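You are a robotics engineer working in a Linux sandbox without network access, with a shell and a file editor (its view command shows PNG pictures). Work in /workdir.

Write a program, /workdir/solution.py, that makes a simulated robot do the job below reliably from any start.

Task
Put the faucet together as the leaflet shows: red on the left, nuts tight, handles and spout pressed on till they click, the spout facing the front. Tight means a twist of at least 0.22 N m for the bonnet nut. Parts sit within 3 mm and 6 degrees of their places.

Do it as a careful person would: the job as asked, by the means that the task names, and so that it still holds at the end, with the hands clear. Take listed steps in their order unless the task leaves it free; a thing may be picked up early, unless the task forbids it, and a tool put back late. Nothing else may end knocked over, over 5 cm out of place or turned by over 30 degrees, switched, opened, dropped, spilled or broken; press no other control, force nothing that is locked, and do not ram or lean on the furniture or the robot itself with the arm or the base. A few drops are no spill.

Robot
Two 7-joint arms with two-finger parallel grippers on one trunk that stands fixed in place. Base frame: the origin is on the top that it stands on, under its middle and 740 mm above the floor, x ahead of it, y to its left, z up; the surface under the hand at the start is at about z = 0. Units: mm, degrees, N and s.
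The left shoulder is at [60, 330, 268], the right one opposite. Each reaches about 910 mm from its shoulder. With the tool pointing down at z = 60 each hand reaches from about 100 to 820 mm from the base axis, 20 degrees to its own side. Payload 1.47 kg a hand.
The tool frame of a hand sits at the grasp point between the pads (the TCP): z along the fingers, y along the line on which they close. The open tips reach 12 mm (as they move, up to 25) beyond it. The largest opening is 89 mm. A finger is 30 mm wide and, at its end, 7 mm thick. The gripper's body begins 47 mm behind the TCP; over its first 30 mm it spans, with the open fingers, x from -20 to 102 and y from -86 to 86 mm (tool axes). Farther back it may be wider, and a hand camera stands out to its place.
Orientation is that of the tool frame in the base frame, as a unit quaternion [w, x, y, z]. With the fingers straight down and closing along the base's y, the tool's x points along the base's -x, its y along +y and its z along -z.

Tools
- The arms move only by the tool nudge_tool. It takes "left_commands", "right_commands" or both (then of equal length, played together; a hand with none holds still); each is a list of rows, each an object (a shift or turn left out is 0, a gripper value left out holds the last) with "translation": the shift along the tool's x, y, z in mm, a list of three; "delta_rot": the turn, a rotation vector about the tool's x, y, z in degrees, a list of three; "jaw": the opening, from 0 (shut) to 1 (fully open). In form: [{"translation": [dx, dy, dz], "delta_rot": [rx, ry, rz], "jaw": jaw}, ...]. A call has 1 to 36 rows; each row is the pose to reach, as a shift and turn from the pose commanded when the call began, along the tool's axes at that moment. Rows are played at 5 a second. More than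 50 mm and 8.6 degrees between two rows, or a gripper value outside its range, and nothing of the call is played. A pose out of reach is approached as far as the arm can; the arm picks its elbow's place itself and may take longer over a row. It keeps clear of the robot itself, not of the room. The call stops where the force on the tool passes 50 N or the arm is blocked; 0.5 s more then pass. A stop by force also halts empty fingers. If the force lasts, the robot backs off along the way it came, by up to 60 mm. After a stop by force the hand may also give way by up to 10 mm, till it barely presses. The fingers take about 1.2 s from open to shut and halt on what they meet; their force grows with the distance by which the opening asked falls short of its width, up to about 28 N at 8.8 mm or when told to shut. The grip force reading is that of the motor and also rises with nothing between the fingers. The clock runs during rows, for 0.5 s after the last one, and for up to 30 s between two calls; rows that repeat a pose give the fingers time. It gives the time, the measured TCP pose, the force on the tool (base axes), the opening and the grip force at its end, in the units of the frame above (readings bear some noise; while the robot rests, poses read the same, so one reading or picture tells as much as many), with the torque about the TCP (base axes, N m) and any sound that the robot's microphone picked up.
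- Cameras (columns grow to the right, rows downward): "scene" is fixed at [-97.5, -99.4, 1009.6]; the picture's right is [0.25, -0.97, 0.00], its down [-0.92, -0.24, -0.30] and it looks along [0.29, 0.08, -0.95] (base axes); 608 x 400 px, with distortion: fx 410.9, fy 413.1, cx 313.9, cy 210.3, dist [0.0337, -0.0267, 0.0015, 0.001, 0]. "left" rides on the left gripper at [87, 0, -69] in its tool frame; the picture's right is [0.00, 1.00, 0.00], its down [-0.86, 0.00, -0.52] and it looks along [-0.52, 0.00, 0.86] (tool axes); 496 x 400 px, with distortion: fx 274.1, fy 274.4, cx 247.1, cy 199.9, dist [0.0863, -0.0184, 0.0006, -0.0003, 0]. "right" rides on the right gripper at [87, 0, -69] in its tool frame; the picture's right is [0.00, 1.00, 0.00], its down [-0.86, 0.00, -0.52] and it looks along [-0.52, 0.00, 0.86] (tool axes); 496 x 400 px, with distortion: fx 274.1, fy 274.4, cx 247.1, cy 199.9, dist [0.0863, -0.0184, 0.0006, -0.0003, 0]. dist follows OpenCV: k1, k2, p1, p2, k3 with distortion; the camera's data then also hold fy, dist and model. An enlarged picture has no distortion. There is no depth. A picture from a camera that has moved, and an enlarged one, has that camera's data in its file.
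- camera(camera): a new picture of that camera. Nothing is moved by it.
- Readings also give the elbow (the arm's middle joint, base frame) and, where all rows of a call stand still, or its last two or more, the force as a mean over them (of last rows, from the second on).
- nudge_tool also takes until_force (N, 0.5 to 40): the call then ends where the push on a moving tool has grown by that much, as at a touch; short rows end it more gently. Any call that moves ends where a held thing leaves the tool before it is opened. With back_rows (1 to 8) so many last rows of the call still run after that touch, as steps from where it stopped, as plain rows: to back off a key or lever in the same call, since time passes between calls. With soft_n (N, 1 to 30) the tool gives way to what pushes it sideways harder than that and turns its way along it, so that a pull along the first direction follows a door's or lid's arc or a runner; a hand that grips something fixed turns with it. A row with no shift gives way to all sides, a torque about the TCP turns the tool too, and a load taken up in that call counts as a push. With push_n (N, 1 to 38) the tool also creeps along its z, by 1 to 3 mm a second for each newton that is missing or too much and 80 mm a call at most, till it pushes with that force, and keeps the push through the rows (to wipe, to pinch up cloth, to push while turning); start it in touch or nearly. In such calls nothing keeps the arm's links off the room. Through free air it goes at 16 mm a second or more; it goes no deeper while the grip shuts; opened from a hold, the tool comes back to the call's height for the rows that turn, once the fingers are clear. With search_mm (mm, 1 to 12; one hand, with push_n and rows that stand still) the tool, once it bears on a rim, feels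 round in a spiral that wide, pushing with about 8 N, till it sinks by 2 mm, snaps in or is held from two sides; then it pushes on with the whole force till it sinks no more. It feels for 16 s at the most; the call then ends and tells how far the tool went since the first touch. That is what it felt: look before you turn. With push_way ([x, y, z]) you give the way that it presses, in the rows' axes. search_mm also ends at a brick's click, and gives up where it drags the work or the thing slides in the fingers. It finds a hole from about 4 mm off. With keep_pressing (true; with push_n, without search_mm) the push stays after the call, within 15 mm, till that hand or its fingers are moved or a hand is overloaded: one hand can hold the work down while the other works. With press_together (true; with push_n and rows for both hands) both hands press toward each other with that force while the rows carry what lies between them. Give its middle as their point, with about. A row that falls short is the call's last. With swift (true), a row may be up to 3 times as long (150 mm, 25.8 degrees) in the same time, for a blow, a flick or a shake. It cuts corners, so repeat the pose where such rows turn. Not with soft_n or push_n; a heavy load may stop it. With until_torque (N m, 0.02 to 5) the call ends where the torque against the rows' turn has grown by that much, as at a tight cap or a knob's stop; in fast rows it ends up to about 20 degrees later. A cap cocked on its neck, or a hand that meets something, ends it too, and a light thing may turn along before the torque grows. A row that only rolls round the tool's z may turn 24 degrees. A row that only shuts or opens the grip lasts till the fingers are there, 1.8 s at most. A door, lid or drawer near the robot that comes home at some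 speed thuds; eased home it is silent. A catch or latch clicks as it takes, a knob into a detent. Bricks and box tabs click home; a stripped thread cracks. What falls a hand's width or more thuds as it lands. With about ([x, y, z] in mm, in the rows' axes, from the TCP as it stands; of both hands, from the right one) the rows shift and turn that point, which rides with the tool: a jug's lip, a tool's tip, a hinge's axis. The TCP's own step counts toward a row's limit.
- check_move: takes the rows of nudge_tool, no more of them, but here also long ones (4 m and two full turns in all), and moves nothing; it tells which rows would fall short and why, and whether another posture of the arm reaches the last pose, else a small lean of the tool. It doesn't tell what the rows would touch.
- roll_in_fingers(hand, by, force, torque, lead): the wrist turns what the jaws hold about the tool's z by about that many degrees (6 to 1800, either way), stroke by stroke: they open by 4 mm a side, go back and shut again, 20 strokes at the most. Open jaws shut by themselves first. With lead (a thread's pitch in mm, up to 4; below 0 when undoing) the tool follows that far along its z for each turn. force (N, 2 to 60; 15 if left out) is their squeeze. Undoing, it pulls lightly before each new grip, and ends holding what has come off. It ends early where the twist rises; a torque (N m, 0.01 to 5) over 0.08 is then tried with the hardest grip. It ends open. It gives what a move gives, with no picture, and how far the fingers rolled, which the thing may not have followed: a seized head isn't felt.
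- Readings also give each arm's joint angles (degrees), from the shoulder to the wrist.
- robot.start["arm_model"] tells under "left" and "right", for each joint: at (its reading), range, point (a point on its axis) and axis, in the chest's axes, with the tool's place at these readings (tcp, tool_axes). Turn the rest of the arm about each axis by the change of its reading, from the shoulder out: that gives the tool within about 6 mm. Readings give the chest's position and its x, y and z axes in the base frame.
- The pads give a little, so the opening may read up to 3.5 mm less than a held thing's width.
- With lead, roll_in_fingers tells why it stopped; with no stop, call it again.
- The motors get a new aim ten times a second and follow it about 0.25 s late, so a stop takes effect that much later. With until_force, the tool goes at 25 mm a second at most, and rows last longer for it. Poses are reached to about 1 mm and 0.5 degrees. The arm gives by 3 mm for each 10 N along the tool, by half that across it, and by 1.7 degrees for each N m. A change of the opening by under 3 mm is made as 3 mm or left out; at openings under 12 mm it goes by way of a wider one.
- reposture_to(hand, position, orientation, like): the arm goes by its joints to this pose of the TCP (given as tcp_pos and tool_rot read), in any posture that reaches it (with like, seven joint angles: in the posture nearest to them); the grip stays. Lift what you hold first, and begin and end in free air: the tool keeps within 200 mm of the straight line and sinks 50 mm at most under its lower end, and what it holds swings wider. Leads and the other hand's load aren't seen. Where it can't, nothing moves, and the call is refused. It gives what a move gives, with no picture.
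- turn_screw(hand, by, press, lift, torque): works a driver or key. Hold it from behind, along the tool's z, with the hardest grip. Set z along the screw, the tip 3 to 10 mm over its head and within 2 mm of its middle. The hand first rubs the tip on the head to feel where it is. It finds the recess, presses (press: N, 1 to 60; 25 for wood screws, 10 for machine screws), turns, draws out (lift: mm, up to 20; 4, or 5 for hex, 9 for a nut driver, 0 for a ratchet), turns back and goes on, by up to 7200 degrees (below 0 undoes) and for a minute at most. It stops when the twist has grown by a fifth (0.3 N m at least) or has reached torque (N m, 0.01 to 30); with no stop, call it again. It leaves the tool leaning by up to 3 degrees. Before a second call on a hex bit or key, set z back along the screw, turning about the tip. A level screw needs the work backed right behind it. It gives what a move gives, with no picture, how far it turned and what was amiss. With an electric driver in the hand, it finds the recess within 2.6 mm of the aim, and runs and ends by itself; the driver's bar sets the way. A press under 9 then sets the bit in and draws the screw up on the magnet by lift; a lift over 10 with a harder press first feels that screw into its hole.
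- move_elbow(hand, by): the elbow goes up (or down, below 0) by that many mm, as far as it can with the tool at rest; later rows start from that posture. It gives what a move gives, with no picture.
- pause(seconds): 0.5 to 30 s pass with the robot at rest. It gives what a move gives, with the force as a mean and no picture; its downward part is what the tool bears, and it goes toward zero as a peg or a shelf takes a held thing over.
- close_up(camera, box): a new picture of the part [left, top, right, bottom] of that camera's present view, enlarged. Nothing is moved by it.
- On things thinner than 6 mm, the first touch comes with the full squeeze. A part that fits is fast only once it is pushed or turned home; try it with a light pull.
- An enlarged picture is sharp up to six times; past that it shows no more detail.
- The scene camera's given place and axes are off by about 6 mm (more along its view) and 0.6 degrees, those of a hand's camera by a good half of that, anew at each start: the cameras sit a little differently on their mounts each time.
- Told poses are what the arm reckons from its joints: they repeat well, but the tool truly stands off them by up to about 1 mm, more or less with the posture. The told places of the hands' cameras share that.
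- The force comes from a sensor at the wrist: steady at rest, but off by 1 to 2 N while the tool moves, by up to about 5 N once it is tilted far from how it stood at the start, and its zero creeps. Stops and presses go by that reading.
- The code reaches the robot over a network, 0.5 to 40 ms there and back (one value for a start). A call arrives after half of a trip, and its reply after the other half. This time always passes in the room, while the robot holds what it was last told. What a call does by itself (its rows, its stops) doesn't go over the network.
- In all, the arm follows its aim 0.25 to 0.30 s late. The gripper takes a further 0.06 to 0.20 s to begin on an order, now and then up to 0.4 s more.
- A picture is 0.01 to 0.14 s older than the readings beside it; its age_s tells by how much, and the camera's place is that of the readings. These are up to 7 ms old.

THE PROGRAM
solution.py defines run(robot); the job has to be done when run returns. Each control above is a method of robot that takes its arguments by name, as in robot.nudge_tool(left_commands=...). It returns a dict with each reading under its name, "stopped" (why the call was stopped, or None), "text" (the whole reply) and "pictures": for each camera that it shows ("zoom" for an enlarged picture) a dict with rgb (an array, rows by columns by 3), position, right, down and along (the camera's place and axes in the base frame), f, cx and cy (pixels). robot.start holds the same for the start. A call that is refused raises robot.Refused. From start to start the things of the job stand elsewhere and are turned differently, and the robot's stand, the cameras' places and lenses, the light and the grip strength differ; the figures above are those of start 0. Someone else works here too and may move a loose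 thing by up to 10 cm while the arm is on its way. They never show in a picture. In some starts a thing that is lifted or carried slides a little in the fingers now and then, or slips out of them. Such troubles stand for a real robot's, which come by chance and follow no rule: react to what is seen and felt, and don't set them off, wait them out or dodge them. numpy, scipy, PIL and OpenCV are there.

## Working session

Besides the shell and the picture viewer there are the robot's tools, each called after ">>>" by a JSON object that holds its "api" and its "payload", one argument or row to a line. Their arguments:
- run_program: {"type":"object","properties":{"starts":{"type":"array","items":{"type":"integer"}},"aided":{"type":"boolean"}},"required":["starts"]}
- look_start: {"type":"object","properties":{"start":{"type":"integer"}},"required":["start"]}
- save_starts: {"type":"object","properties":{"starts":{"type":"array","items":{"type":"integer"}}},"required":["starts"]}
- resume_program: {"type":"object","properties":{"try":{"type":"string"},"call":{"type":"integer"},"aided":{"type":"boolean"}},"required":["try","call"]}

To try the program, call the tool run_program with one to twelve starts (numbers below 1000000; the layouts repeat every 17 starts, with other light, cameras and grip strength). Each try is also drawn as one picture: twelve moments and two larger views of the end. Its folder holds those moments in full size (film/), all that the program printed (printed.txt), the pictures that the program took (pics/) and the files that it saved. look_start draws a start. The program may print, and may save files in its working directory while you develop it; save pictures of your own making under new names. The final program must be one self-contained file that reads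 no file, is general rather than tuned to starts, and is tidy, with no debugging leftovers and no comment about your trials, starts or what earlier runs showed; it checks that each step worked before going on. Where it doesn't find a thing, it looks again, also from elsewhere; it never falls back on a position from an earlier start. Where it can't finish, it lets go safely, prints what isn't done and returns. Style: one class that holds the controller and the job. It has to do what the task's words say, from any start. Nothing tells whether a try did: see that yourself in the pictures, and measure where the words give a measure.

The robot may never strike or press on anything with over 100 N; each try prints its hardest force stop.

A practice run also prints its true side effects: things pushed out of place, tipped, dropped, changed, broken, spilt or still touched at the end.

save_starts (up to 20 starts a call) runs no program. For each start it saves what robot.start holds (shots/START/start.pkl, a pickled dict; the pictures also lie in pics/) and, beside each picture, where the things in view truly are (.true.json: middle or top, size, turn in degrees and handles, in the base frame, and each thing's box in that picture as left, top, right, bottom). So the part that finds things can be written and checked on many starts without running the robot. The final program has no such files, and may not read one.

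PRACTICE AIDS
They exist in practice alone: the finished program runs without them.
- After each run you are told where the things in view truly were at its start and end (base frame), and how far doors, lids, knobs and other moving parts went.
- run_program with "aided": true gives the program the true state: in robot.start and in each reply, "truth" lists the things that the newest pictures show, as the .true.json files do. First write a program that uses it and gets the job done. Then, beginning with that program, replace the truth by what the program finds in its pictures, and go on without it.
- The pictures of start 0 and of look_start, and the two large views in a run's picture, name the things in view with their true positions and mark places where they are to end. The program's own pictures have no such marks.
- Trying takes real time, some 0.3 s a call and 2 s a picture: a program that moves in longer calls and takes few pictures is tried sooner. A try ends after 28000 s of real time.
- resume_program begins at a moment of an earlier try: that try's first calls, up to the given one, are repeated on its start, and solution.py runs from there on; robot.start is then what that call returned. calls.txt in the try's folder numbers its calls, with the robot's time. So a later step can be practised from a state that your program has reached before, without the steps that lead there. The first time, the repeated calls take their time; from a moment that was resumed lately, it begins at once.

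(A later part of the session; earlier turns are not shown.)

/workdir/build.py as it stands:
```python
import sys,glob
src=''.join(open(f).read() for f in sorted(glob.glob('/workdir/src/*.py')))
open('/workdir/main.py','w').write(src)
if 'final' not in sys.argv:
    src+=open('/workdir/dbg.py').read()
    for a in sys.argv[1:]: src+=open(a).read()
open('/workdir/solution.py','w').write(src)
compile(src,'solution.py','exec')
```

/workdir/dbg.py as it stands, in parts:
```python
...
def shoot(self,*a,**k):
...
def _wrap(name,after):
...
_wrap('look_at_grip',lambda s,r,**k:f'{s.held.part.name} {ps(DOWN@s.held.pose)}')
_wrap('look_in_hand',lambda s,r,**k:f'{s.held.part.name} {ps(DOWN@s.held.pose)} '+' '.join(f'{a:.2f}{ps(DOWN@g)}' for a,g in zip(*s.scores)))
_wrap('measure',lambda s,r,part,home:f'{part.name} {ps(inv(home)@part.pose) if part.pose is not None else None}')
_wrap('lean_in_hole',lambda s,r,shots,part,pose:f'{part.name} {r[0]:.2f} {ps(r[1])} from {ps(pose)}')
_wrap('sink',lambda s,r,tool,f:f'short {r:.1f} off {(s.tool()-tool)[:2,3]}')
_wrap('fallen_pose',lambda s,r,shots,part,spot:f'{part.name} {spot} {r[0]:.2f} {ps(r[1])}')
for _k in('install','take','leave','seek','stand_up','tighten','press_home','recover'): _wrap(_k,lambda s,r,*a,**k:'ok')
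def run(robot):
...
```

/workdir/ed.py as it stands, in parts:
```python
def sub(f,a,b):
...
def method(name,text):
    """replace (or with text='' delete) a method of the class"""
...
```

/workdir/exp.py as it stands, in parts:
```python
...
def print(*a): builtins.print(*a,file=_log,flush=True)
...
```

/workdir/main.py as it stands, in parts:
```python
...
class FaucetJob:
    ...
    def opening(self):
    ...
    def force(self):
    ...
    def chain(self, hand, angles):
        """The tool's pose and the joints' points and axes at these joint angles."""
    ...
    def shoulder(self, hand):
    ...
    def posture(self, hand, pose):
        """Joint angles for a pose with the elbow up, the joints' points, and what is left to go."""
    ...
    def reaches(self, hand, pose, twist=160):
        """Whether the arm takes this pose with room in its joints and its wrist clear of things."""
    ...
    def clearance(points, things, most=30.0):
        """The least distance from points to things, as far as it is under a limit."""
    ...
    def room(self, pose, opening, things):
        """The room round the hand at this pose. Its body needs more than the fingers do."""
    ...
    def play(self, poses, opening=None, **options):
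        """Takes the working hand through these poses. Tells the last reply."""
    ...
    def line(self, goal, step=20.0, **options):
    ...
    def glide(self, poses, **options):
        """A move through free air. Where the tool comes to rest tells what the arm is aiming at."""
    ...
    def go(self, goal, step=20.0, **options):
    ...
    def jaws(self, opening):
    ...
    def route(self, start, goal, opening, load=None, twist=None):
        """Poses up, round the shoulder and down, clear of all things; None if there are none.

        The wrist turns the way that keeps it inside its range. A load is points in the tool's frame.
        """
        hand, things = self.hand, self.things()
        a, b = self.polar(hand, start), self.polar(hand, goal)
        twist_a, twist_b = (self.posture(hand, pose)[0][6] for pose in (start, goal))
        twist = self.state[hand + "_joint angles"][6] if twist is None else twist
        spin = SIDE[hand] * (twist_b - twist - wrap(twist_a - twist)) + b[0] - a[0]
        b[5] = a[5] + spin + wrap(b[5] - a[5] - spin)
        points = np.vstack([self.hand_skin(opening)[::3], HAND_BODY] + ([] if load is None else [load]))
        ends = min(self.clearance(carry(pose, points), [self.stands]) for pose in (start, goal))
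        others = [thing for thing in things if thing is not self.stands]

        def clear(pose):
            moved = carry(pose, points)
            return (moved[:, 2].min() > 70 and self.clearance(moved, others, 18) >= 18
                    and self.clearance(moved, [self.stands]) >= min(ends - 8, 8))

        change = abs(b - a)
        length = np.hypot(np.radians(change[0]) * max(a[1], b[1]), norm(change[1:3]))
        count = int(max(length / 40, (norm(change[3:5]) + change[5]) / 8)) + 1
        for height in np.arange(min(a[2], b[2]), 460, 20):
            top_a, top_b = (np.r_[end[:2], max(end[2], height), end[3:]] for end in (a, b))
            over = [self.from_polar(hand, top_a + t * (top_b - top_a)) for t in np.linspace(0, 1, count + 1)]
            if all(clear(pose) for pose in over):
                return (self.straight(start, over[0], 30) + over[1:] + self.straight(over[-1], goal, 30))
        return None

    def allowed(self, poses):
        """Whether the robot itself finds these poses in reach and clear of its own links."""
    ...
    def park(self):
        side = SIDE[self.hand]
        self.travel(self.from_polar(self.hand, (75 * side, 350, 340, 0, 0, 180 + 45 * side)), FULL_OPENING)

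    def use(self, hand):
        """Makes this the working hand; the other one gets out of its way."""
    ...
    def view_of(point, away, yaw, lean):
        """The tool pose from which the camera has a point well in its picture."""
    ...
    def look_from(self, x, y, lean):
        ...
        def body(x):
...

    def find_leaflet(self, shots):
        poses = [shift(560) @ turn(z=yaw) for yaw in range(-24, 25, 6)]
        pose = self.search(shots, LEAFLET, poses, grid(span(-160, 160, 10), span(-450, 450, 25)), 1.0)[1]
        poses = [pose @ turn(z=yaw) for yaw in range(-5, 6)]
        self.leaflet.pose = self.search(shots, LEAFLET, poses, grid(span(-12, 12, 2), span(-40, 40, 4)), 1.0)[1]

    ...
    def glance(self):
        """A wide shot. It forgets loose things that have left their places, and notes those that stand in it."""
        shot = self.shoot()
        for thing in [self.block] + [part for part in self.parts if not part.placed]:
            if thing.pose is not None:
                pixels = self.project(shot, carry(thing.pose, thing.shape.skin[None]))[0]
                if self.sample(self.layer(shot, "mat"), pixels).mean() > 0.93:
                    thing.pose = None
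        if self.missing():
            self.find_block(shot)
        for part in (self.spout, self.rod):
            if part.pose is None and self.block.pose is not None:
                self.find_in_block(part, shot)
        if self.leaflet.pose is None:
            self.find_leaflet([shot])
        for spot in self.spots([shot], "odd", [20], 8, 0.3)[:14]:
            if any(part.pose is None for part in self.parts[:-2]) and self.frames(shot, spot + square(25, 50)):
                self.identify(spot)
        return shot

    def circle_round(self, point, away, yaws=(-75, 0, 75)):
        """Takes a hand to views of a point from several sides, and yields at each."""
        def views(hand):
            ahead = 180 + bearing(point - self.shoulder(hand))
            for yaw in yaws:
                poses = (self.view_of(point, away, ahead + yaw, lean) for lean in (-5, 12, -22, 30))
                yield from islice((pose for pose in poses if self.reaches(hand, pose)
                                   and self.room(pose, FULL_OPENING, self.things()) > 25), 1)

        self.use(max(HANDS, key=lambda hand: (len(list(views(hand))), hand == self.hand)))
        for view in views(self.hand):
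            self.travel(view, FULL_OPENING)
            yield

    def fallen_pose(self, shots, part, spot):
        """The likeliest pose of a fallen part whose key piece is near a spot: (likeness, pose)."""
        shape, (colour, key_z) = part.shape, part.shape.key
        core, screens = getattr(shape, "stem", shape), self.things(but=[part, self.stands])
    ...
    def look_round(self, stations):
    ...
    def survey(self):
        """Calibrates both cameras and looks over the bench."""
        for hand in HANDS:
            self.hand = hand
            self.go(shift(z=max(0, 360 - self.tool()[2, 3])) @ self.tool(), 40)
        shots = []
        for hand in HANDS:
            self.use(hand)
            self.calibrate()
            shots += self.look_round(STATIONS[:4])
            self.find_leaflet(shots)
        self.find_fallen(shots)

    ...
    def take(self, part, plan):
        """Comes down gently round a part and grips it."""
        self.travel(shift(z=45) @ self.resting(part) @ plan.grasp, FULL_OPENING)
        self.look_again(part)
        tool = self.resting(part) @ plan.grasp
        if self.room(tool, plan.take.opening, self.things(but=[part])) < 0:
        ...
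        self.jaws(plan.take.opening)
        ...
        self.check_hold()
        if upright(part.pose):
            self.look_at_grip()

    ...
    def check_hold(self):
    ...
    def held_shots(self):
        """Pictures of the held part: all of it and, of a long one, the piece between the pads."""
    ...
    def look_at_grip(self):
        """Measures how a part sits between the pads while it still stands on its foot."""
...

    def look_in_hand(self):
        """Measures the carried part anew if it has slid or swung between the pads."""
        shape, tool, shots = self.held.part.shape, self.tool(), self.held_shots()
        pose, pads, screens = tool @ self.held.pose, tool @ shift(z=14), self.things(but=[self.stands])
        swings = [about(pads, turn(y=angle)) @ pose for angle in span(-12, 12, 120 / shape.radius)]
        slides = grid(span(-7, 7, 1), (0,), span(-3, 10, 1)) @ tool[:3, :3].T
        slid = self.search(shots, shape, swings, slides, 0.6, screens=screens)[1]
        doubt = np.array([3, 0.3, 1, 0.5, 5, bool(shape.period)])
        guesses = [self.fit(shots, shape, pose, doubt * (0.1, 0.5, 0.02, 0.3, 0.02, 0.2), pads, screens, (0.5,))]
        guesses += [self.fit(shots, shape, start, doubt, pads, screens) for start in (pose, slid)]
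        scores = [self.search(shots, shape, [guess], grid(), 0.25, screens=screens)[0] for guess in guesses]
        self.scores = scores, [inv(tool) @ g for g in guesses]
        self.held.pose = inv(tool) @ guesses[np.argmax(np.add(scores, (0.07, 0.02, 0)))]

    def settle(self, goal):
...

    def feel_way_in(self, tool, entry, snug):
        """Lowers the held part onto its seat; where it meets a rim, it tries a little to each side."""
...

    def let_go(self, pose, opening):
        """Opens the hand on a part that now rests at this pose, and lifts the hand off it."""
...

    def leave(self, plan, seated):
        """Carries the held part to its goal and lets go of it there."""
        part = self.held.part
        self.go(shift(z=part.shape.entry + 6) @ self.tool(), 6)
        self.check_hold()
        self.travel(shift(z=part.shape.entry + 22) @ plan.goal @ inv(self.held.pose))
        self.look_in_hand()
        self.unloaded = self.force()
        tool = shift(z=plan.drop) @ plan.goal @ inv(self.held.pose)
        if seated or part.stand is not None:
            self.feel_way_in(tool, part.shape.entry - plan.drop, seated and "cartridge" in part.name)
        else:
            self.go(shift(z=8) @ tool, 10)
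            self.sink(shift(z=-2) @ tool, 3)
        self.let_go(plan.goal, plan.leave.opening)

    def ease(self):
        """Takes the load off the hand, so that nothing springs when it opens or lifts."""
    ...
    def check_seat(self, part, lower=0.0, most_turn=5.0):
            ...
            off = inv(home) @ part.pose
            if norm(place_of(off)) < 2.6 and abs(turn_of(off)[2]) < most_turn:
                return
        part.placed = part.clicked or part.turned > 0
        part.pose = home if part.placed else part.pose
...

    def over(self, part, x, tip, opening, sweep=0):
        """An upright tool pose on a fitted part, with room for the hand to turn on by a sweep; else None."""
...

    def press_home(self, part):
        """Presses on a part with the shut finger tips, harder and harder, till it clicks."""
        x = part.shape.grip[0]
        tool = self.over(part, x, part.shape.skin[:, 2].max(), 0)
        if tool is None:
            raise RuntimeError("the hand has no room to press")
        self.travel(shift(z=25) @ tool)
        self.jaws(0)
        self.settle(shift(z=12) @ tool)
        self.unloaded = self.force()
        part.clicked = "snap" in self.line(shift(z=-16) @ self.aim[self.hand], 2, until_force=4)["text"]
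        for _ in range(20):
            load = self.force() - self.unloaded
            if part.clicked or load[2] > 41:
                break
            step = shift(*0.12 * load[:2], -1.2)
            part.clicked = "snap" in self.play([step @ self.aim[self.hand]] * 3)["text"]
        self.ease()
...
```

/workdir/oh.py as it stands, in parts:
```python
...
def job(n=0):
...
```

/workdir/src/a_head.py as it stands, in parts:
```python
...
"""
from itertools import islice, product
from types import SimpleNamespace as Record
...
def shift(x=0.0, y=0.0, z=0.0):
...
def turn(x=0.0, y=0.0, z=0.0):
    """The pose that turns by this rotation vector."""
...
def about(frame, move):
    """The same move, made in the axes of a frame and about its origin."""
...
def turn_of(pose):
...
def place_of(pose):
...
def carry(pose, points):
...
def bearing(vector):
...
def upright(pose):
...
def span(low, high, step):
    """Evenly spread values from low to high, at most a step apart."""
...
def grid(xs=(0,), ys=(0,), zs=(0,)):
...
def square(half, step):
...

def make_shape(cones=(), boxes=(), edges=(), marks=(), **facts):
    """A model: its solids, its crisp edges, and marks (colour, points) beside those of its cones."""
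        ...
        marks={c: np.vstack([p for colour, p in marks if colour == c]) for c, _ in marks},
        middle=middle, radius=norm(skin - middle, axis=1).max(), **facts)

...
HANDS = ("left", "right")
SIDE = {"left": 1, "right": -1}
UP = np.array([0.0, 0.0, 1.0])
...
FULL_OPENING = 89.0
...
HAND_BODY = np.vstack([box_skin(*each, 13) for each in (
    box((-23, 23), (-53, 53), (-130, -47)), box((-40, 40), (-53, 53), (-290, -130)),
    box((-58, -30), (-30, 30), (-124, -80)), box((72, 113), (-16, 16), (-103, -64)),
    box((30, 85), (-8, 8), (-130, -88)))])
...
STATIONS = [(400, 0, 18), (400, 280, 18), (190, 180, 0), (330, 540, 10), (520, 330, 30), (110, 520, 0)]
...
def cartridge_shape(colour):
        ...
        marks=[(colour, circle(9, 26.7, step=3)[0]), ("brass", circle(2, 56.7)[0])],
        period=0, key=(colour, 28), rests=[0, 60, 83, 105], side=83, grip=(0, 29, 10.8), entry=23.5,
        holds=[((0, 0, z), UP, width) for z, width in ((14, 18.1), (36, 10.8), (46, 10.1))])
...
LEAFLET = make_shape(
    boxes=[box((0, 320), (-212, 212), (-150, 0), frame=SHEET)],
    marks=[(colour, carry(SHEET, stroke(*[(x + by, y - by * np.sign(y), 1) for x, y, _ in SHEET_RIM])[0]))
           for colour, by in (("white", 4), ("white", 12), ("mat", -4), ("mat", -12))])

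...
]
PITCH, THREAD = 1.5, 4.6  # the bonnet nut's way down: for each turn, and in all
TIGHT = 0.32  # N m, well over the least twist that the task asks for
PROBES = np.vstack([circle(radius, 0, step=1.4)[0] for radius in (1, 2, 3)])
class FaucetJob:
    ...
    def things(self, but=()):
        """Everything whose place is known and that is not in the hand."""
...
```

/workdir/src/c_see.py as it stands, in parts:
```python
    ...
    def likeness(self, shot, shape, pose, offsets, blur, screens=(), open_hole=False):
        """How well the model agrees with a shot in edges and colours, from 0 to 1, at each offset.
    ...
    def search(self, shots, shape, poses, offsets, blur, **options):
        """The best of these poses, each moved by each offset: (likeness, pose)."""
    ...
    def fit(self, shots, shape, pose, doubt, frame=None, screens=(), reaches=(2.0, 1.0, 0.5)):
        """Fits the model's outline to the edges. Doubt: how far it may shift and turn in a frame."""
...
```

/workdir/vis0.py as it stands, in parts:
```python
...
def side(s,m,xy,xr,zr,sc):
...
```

View /workdir/v/m.png

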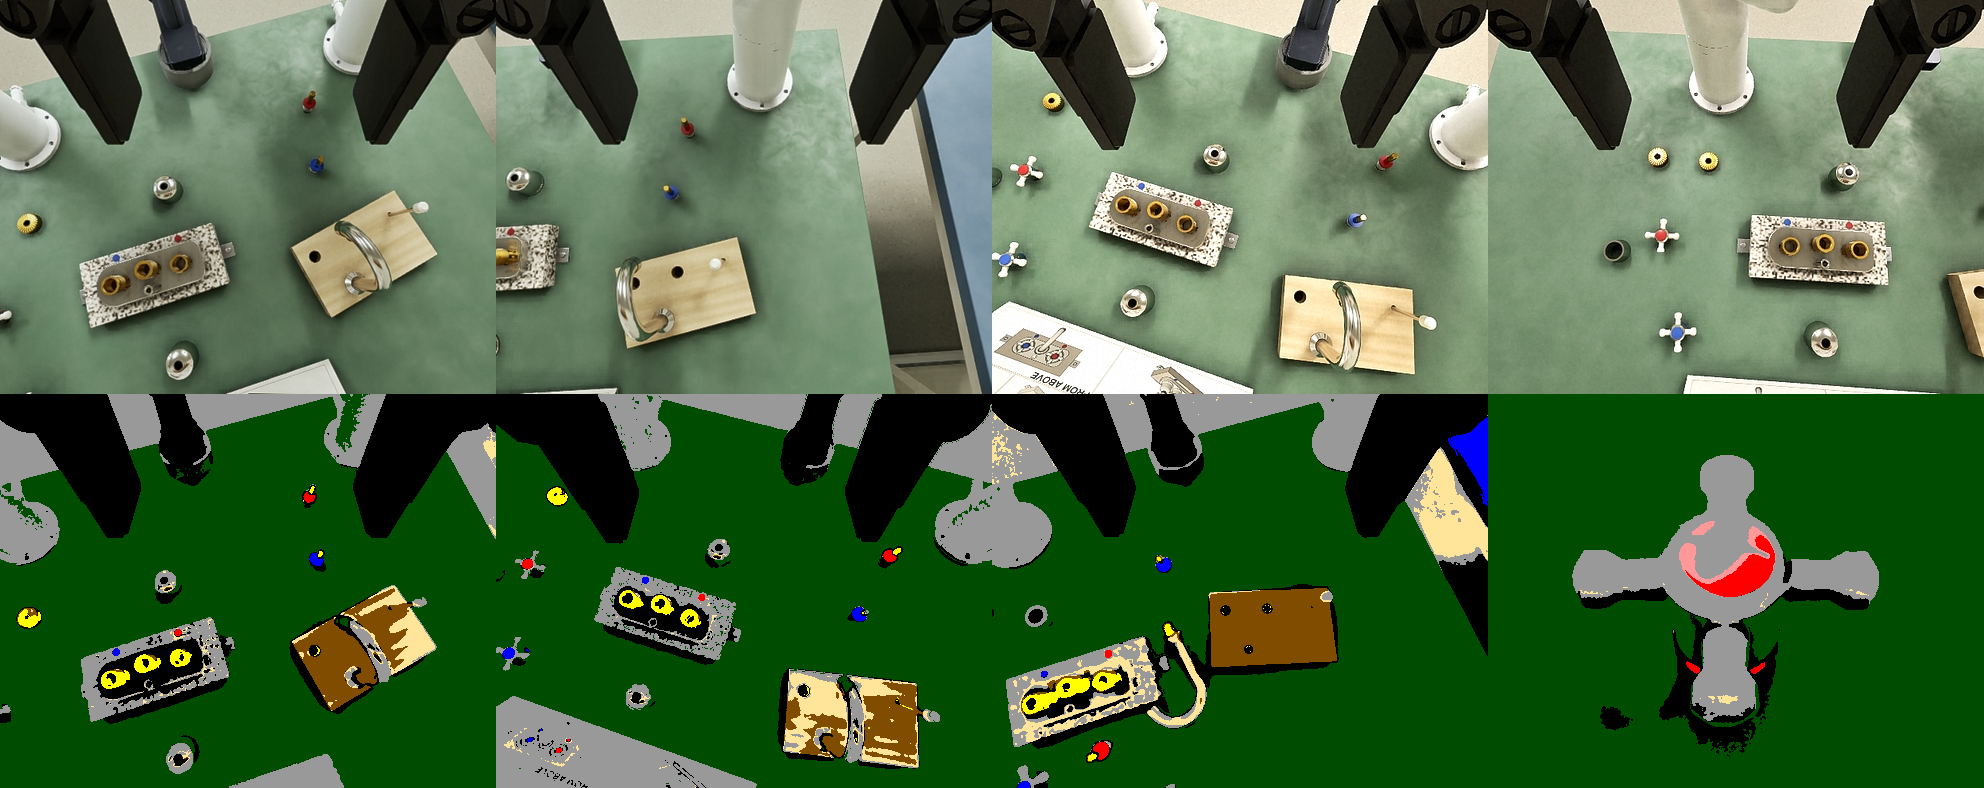

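```bash
cd /workdir; grep -h -o 'stopped in row [0-9]* ([a-z]* hand): the force.*' runs/00[89]*/log.txt | head -2; python3 - <<'E'
from ed import *
method('travel','''
    def way_to(self, goal, opening=None):
        load = carry(self.held.pose, self.held.part.shape.skin) if self.held else None
        return self.route(self.aim[self.hand], goal, max(self.opening(), opening or 0), load)

    def can_travel(self, goal):
        poses = self.reaches(self.hand, goal) and self.way_to(goal, FULL_OPENING)
        return bool(poses) and self.allowed(poses)

    def travel(self, goal, opening=None):
        poses = self.way_to(goal, opening)
        if poses is None:
            raise RuntimeError("there is no clear way for the hand")
        self.glide(poses, opening=opening)
        self.raise_elbow()

    def raise_elbow(self):
        """Long moves let the elbow drift to a side, where the shoulder runs out of range: brings it back on top."""
        hand, tool = self.hand, self.aim[self.hand]
        if abs(self.state[hand + "_joint angles"][2]) < 28:
            return
        if self.held is None and self.clearance(carry(tool, np.vstack([HAND_BODY, 25 * UP])), self.things(), 70) >= 70 \\
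                and tool[2, 3] > 190:
            orientation = np.roll(Rotation.from_matrix(tool[:3, :3]).as_quat(), 1).tolist()
            with suppress(self.robot.Refused):
                self.state.update(self.robot.reposture_to(hand=hand, position=place_of(tool).tolist(),
                                                          orientation=orientation,
                                                          like=self.posture(hand, tool)[0].tolist()))
                return
        self.state.update(self.robot.move_elbow(hand=hand, by=150))
''')
sub('a','from itertools import','from contextlib import suppress\nfrom itertools import')
sub('b','(75 * side, 350, 340,','(75 * side, 440, 340,')
sub('b','count = int(max(length / 40,','count = int(max(length / (40 if load is None else 25),')
method('circle_round','''
    def circle_round(self, point, away, yaws=(-75, 0, 75)):
        """Takes a hand to views of a point from several sides, and yields at each."""
        def views(hand, yaw):
            ahead = 180 + bearing(point - self.shoulder(hand))
            poses = (self.view_of(point, away, ahead + share * yaw, lean)
                     for share, lean in product((1, 0.6), (-5, 12, -22, 30, 45)))
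            return (pose for pose in poses
                    if self.room(pose, FULL_OPENING, self.things()) > 25 and self.reaches(hand, pose))

        self.use(max(HANDS, key=lambda hand: (sum(next(views(hand, yaw), None) is not None for yaw in yaws),
                                              hand == self.hand)))
        for yaw in yaws:
            for view in islice(filter(self.can_travel, views(self.hand, yaw)), 1):
                self.travel(view, FULL_OPENING)
                yield
''')
method('find_leaflet','''
    def find_leaflet(self):
        """The leaflet stands behind the faucet body, where the hands must keep clear of it."""
        x, y, _ = place_of(self.body.pose)
        shots = []
        for aside in (-120, 120):
            self.look_from(x + 170, y * SIDE[self.hand] + aside, 36)
            shots.append(self.shoot())
        poses = [shift(x + 200, y) @ turn(z=yaw) for yaw in range(-24, 25, 4)]
        pose = self.search(shots, LEAFLET, poses, grid(span(-130, 200, 8), span(-350, 350, 20)), 1.0)[1]
        poses = [pose @ turn(z=yaw) for yaw in range(-4, 5)]
        self.leaflet.pose = self.search(shots, LEAFLET, poses, grid(span(-12, 12, 2), span(-30, 30, 3)), 1.0)[1]
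''')
sub('d','''        if self.leaflet.pose is None:
            self.find_leaflet([shot])
''','')
sub('d','''            shots += self.look_round(STATIONS[:4])
            self.find_leaflet(shots)
''','''            if self.leaflet.pose is None:
                self.find_leaflet()
            shots += self.look_round(STATIONS[:4])
''')
sub('a','''for colour, by in (("white", 4), ("white", 12), ("mat", -4), ("mat", -12))])''','''for colour, by in (("white", 4), ("white", 12), ("white", 50), ("mat", -4), ("mat", -12))])''')
method('settle','')
method('sink','''
    def sink(self, tool, step=0.6):
        """Sinks slowly to a pose, or till something is touched. Tells how far the tool stays over it."""
        self.line(shift(z=-1.5) @ tool, step, until_force=2.5)
        self.check_hold()
        return self.tool()[2, 3] - tool[2, 3]

    def push(self, lowest, force):
        """Pushes down step by step and gives way to the sides, to a height, a force or a click. Tells if it clicked."""
        for _ in range(60):
            load = self.force() - self.unloaded
            if load[2] > force or self.tool()[2, 3] < lowest:
                break
            if "snap" in self.play([shift(*0.12 * load[:2], -1.2) @ self.aim[self.hand]] * 3)["text"]:
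                return True
        return False

    def look_at_seat(self, goal):
        """The held part's goal as seen from just above it, which makes up for the errors of this posture."""
        part, tool = self.held.part, self.tool()
        guides = [thing for thing in [self.body] + self.parts[:4]
                  if thing is self.body or thing.done and norm((thing.pose - goal)[:2, 3]) < 10]
        shot = self.shoot(grid(goal[0, 3], goal[1, 3], (60, 100)), 22)
        screens = self.things(but=[self.stands]) + [Record(shape=part.shape, pose=tool @ self.held.pose)]
        offsets = square(2.4, 0.15)
        scores = sum(self.likeness(shot, guide.shape, guide.pose, offsets, 0.3, screens) for guide in guides)
        self.offset = offsets[(scores - 0.01 * norm(offsets, axis=1) ** 2).argmax()], scores.max() / len(guides)
        return shift(*self.offset[0]) @ goal
''')
method('feel_way_in','''
    def feel_way_in(self, goal, entry):
        """Lowers the held part to a goal; where it meets a rim, it tries a little to each side."""
        height, level, probes = entry + 1, np.inf, [np.zeros(3)]
        while probes:
            probe = probes.pop(0)
            tool = shift(*probe) @ goal @ inv(self.held.pose)
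            self.go(shift(z=height + 2.5) @ tool, 10)
            height = self.sink(tool)
            if 1.5 < height < self.held.part.shape.snug:
                self.push(tool[2, 3] - 3, 22)
                self.ease()
                self.look_in_hand()
                height = (self.tool() @ self.held.pose - goal)[2, 3]
            if height < 2:
                return
            if height < level - 3:
                level, goal, probes = height, shift(*probe / 2) @ goal, list(PROBES)
            if len(probes) % 3 == 0:
                self.look_in_hand()
        raise RuntimeError("it doesn't go onto its seat")
''')
method('leave','''
    def leave(self, plan, seated):
        """Carries the held part to its goal and lets go of it there."""
        part = self.held.part
        self.go(shift(z=part.shape.entry + 6) @ self.tool(), 6)
        self.check_hold()
        self.travel(shift(z=part.shape.entry + 50) @ plan.goal @ inv(self.held.pose))
        self.look_in_hand()
        self.unloaded = self.force()
        goal = shift(z=plan.drop) @ (self.look_at_seat(plan.goal) if seated else plan.goal)
        if seated or part.stand is not None:
            self.feel_way_in(goal, part.shape.entry - plan.drop)
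        else:
            self.go(shift(z=8) @ goal @ inv(self.held.pose), 10)
            self.sink(shift(z=-2) @ goal @ inv(self.held.pose))
        self.let_go(plan.goal, plan.leave.opening)
''')
method('press_home','''
    def press_home(self, part):
        """Presses on a part with the shut finger tips, harder and harder, till it clicks."""
        tool = self.over(part, part.shape.grip[0], part.shape.skin[:, 2].max(), 0)
        if tool is None:
            raise RuntimeError("the hand has no room to press")
        self.travel(shift(z=25) @ tool)
        self.jaws(0)
        self.go(shift(z=10) @ tool)
        self.unloaded = self.force()
        touch = self.line(shift(z=-4) @ tool, 1.5, until_force=4)
        part.clicked = "snap" in touch["text"] or self.push(tool[2, 3] - 8, 41)
        self.ease()
        self.go(shift(z=25) @ self.aim[self.hand], 8)
        if not part.clicked:
            raise RuntimeError("it didn't click")
''')
method('look_in_hand','''
    def look_in_hand(self):
        """Measures how the carried part sits between the pads, where it may have slid or swung."""
        shape, tool, shots = self.held.part.shape, self.tool(), self.held_shots()
        pose, pads, screens = tool @ self.held.pose, tool @ shift(z=14), self.things(but=[self.stands])
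        swings = [about(pads, turn(y=angle)) @ pose for angle in span(-12, 12, 120 / shape.radius)]
        slides = grid(span(-7, 7, 1), (0,), span(-3, 10, 1)) @ tool[:3, :3].T
        slid = self.search(shots, shape, swings, slides, 0.6, screens=screens)[1]
        doubt = np.array([3, 0.3, 1, 0.5, 5, bool(shape.period)])
        guesses = [pose] + [self.fit(shots, shape, start, doubt, pads, screens) for start in (pose, slid)]
        scores = [self.search(shots, shape, [guess], grid(), 0.25, screens=screens)[0] for guess in guesses]
        self.scores = scores, [inv(tool) @ g for g in guesses]
        self.held.pose = inv(tool) @ guesses[np.argmax(np.add(scores, (0.03, 0.05, 0)))]
''')
sub('f',"        if upright(part.pose):\n            self.look_at_grip()","        if upright(part.pose):\n            self.look_at_grip()")
sub('a',"def make_shape(cones=(), boxes=(), edges=(), marks=(), **facts):","def make_shape(cones=(), boxes=(), edges=(), marks=(), snug=0, **facts):")
sub('a',"radius=norm(skin - middle, axis=1).max(), **facts)","radius=norm(skin - middle, axis=1).max(), snug=snug, **facts)")
sub('a',"grip=(0, 29, 10.8), entry=23.5,","grip=(0, 29, 10.8), entry=23.5, snug=20.5,")
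sub('f','''            if norm(place_of(off)) < 2.6 and abs(turn_of(off)[2]) < most_turn:
                return''','''            if norm(place_of(off)) < 2.6 and abs(turn_of(off)[2]) < most_turn:
                part.pose = home
                return''')
sub('a','PITCH, THREAD = 1.5, 4.6','PITCH, THREAD = 1.5, 5.0')
sub('/workdir/dbg.py',"_wrap('sink',lambda s,r,tool,f:","_wrap('look_at_seat',lambda s,r,g:f'{s.offset}')\n_wrap('sink',lambda s,r,tool,*a:")
E
cat > t5.py <<'E'
from oh import *
j=job()
for a in ([-4,-45,-47,121,-31,93,2],[34,38,56,86,-32,74,45],[170,-45,-93,100,-65,90,97]):
    a=np.array(a,float); T=j.chain('left',a)[0]; b=j.posture('left',T)[0]
    print(b,[np.round(place_of(j.chain('left',a+t*(b-a))[0])-place_of(T)) for t in (.25,.5,.75)])
E
python3 t5.py; python3 build.py
```

```text
stopped in row 16 (right hand): the force on the tool changed by as much as was asked; the commanded pose now lies on the row's line,as far along as the tool got ["stopped in row 16 (right hand): the force on the tool changed by as much as was asked; the commanded pose now lies on the row's line,as far along as the tool got"]
stopped in row 7 (right hand): the force on the tool changed by as much as was asked; the commanded pose now lies on the row's line,as far along as the tool got ["stopped in row 7 (right hand): the force on the tool changed by as much as was asked; the commanded pose now lies on the row's line,as far along as the tool got"]
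[-74.65 -25.02   0.   123.21   0.06  82.05 -29.79] [array([ -9., -12.,  28.]), array([ -7., -18.,  36.]), array([ -2., -13.,  25.])]
[74.61 25.77  0.   87.52 -0.06 67.5  25.96] [array([ -9.,   5., -25.]), array([-11.,   8., -33.]), array([ -7.,   6., -24.])]
[ 53.    12.05   0.   104.2  -23.87  62.92  74.26] [array([ 11.,  43., 159.]), array([-18.,  39., 213.]), array([-20.,   6., 144.])]
```

```bash
cd /workdir && ls && wc -l src/*
```

```text
build.py
dbg.py
dims.py
e_collect.py
ed.py
exp.py
lg.sh
lib.py
main.py
mont.py
off.py
oh.py
pics
res.py
runs
shots
solution.py
src
start0
t1.py
t2.py
t3.py
t4.py
t5.py
v
vis0.py
x0.npy
x1.py
x2.py
  356 src/a_head.py
  216 src/b_move.py
  207 src/c_see.py
  270 src/d_find.py
  100 src/e_plan.py
  310 src/f_job.py
 1459 total
```

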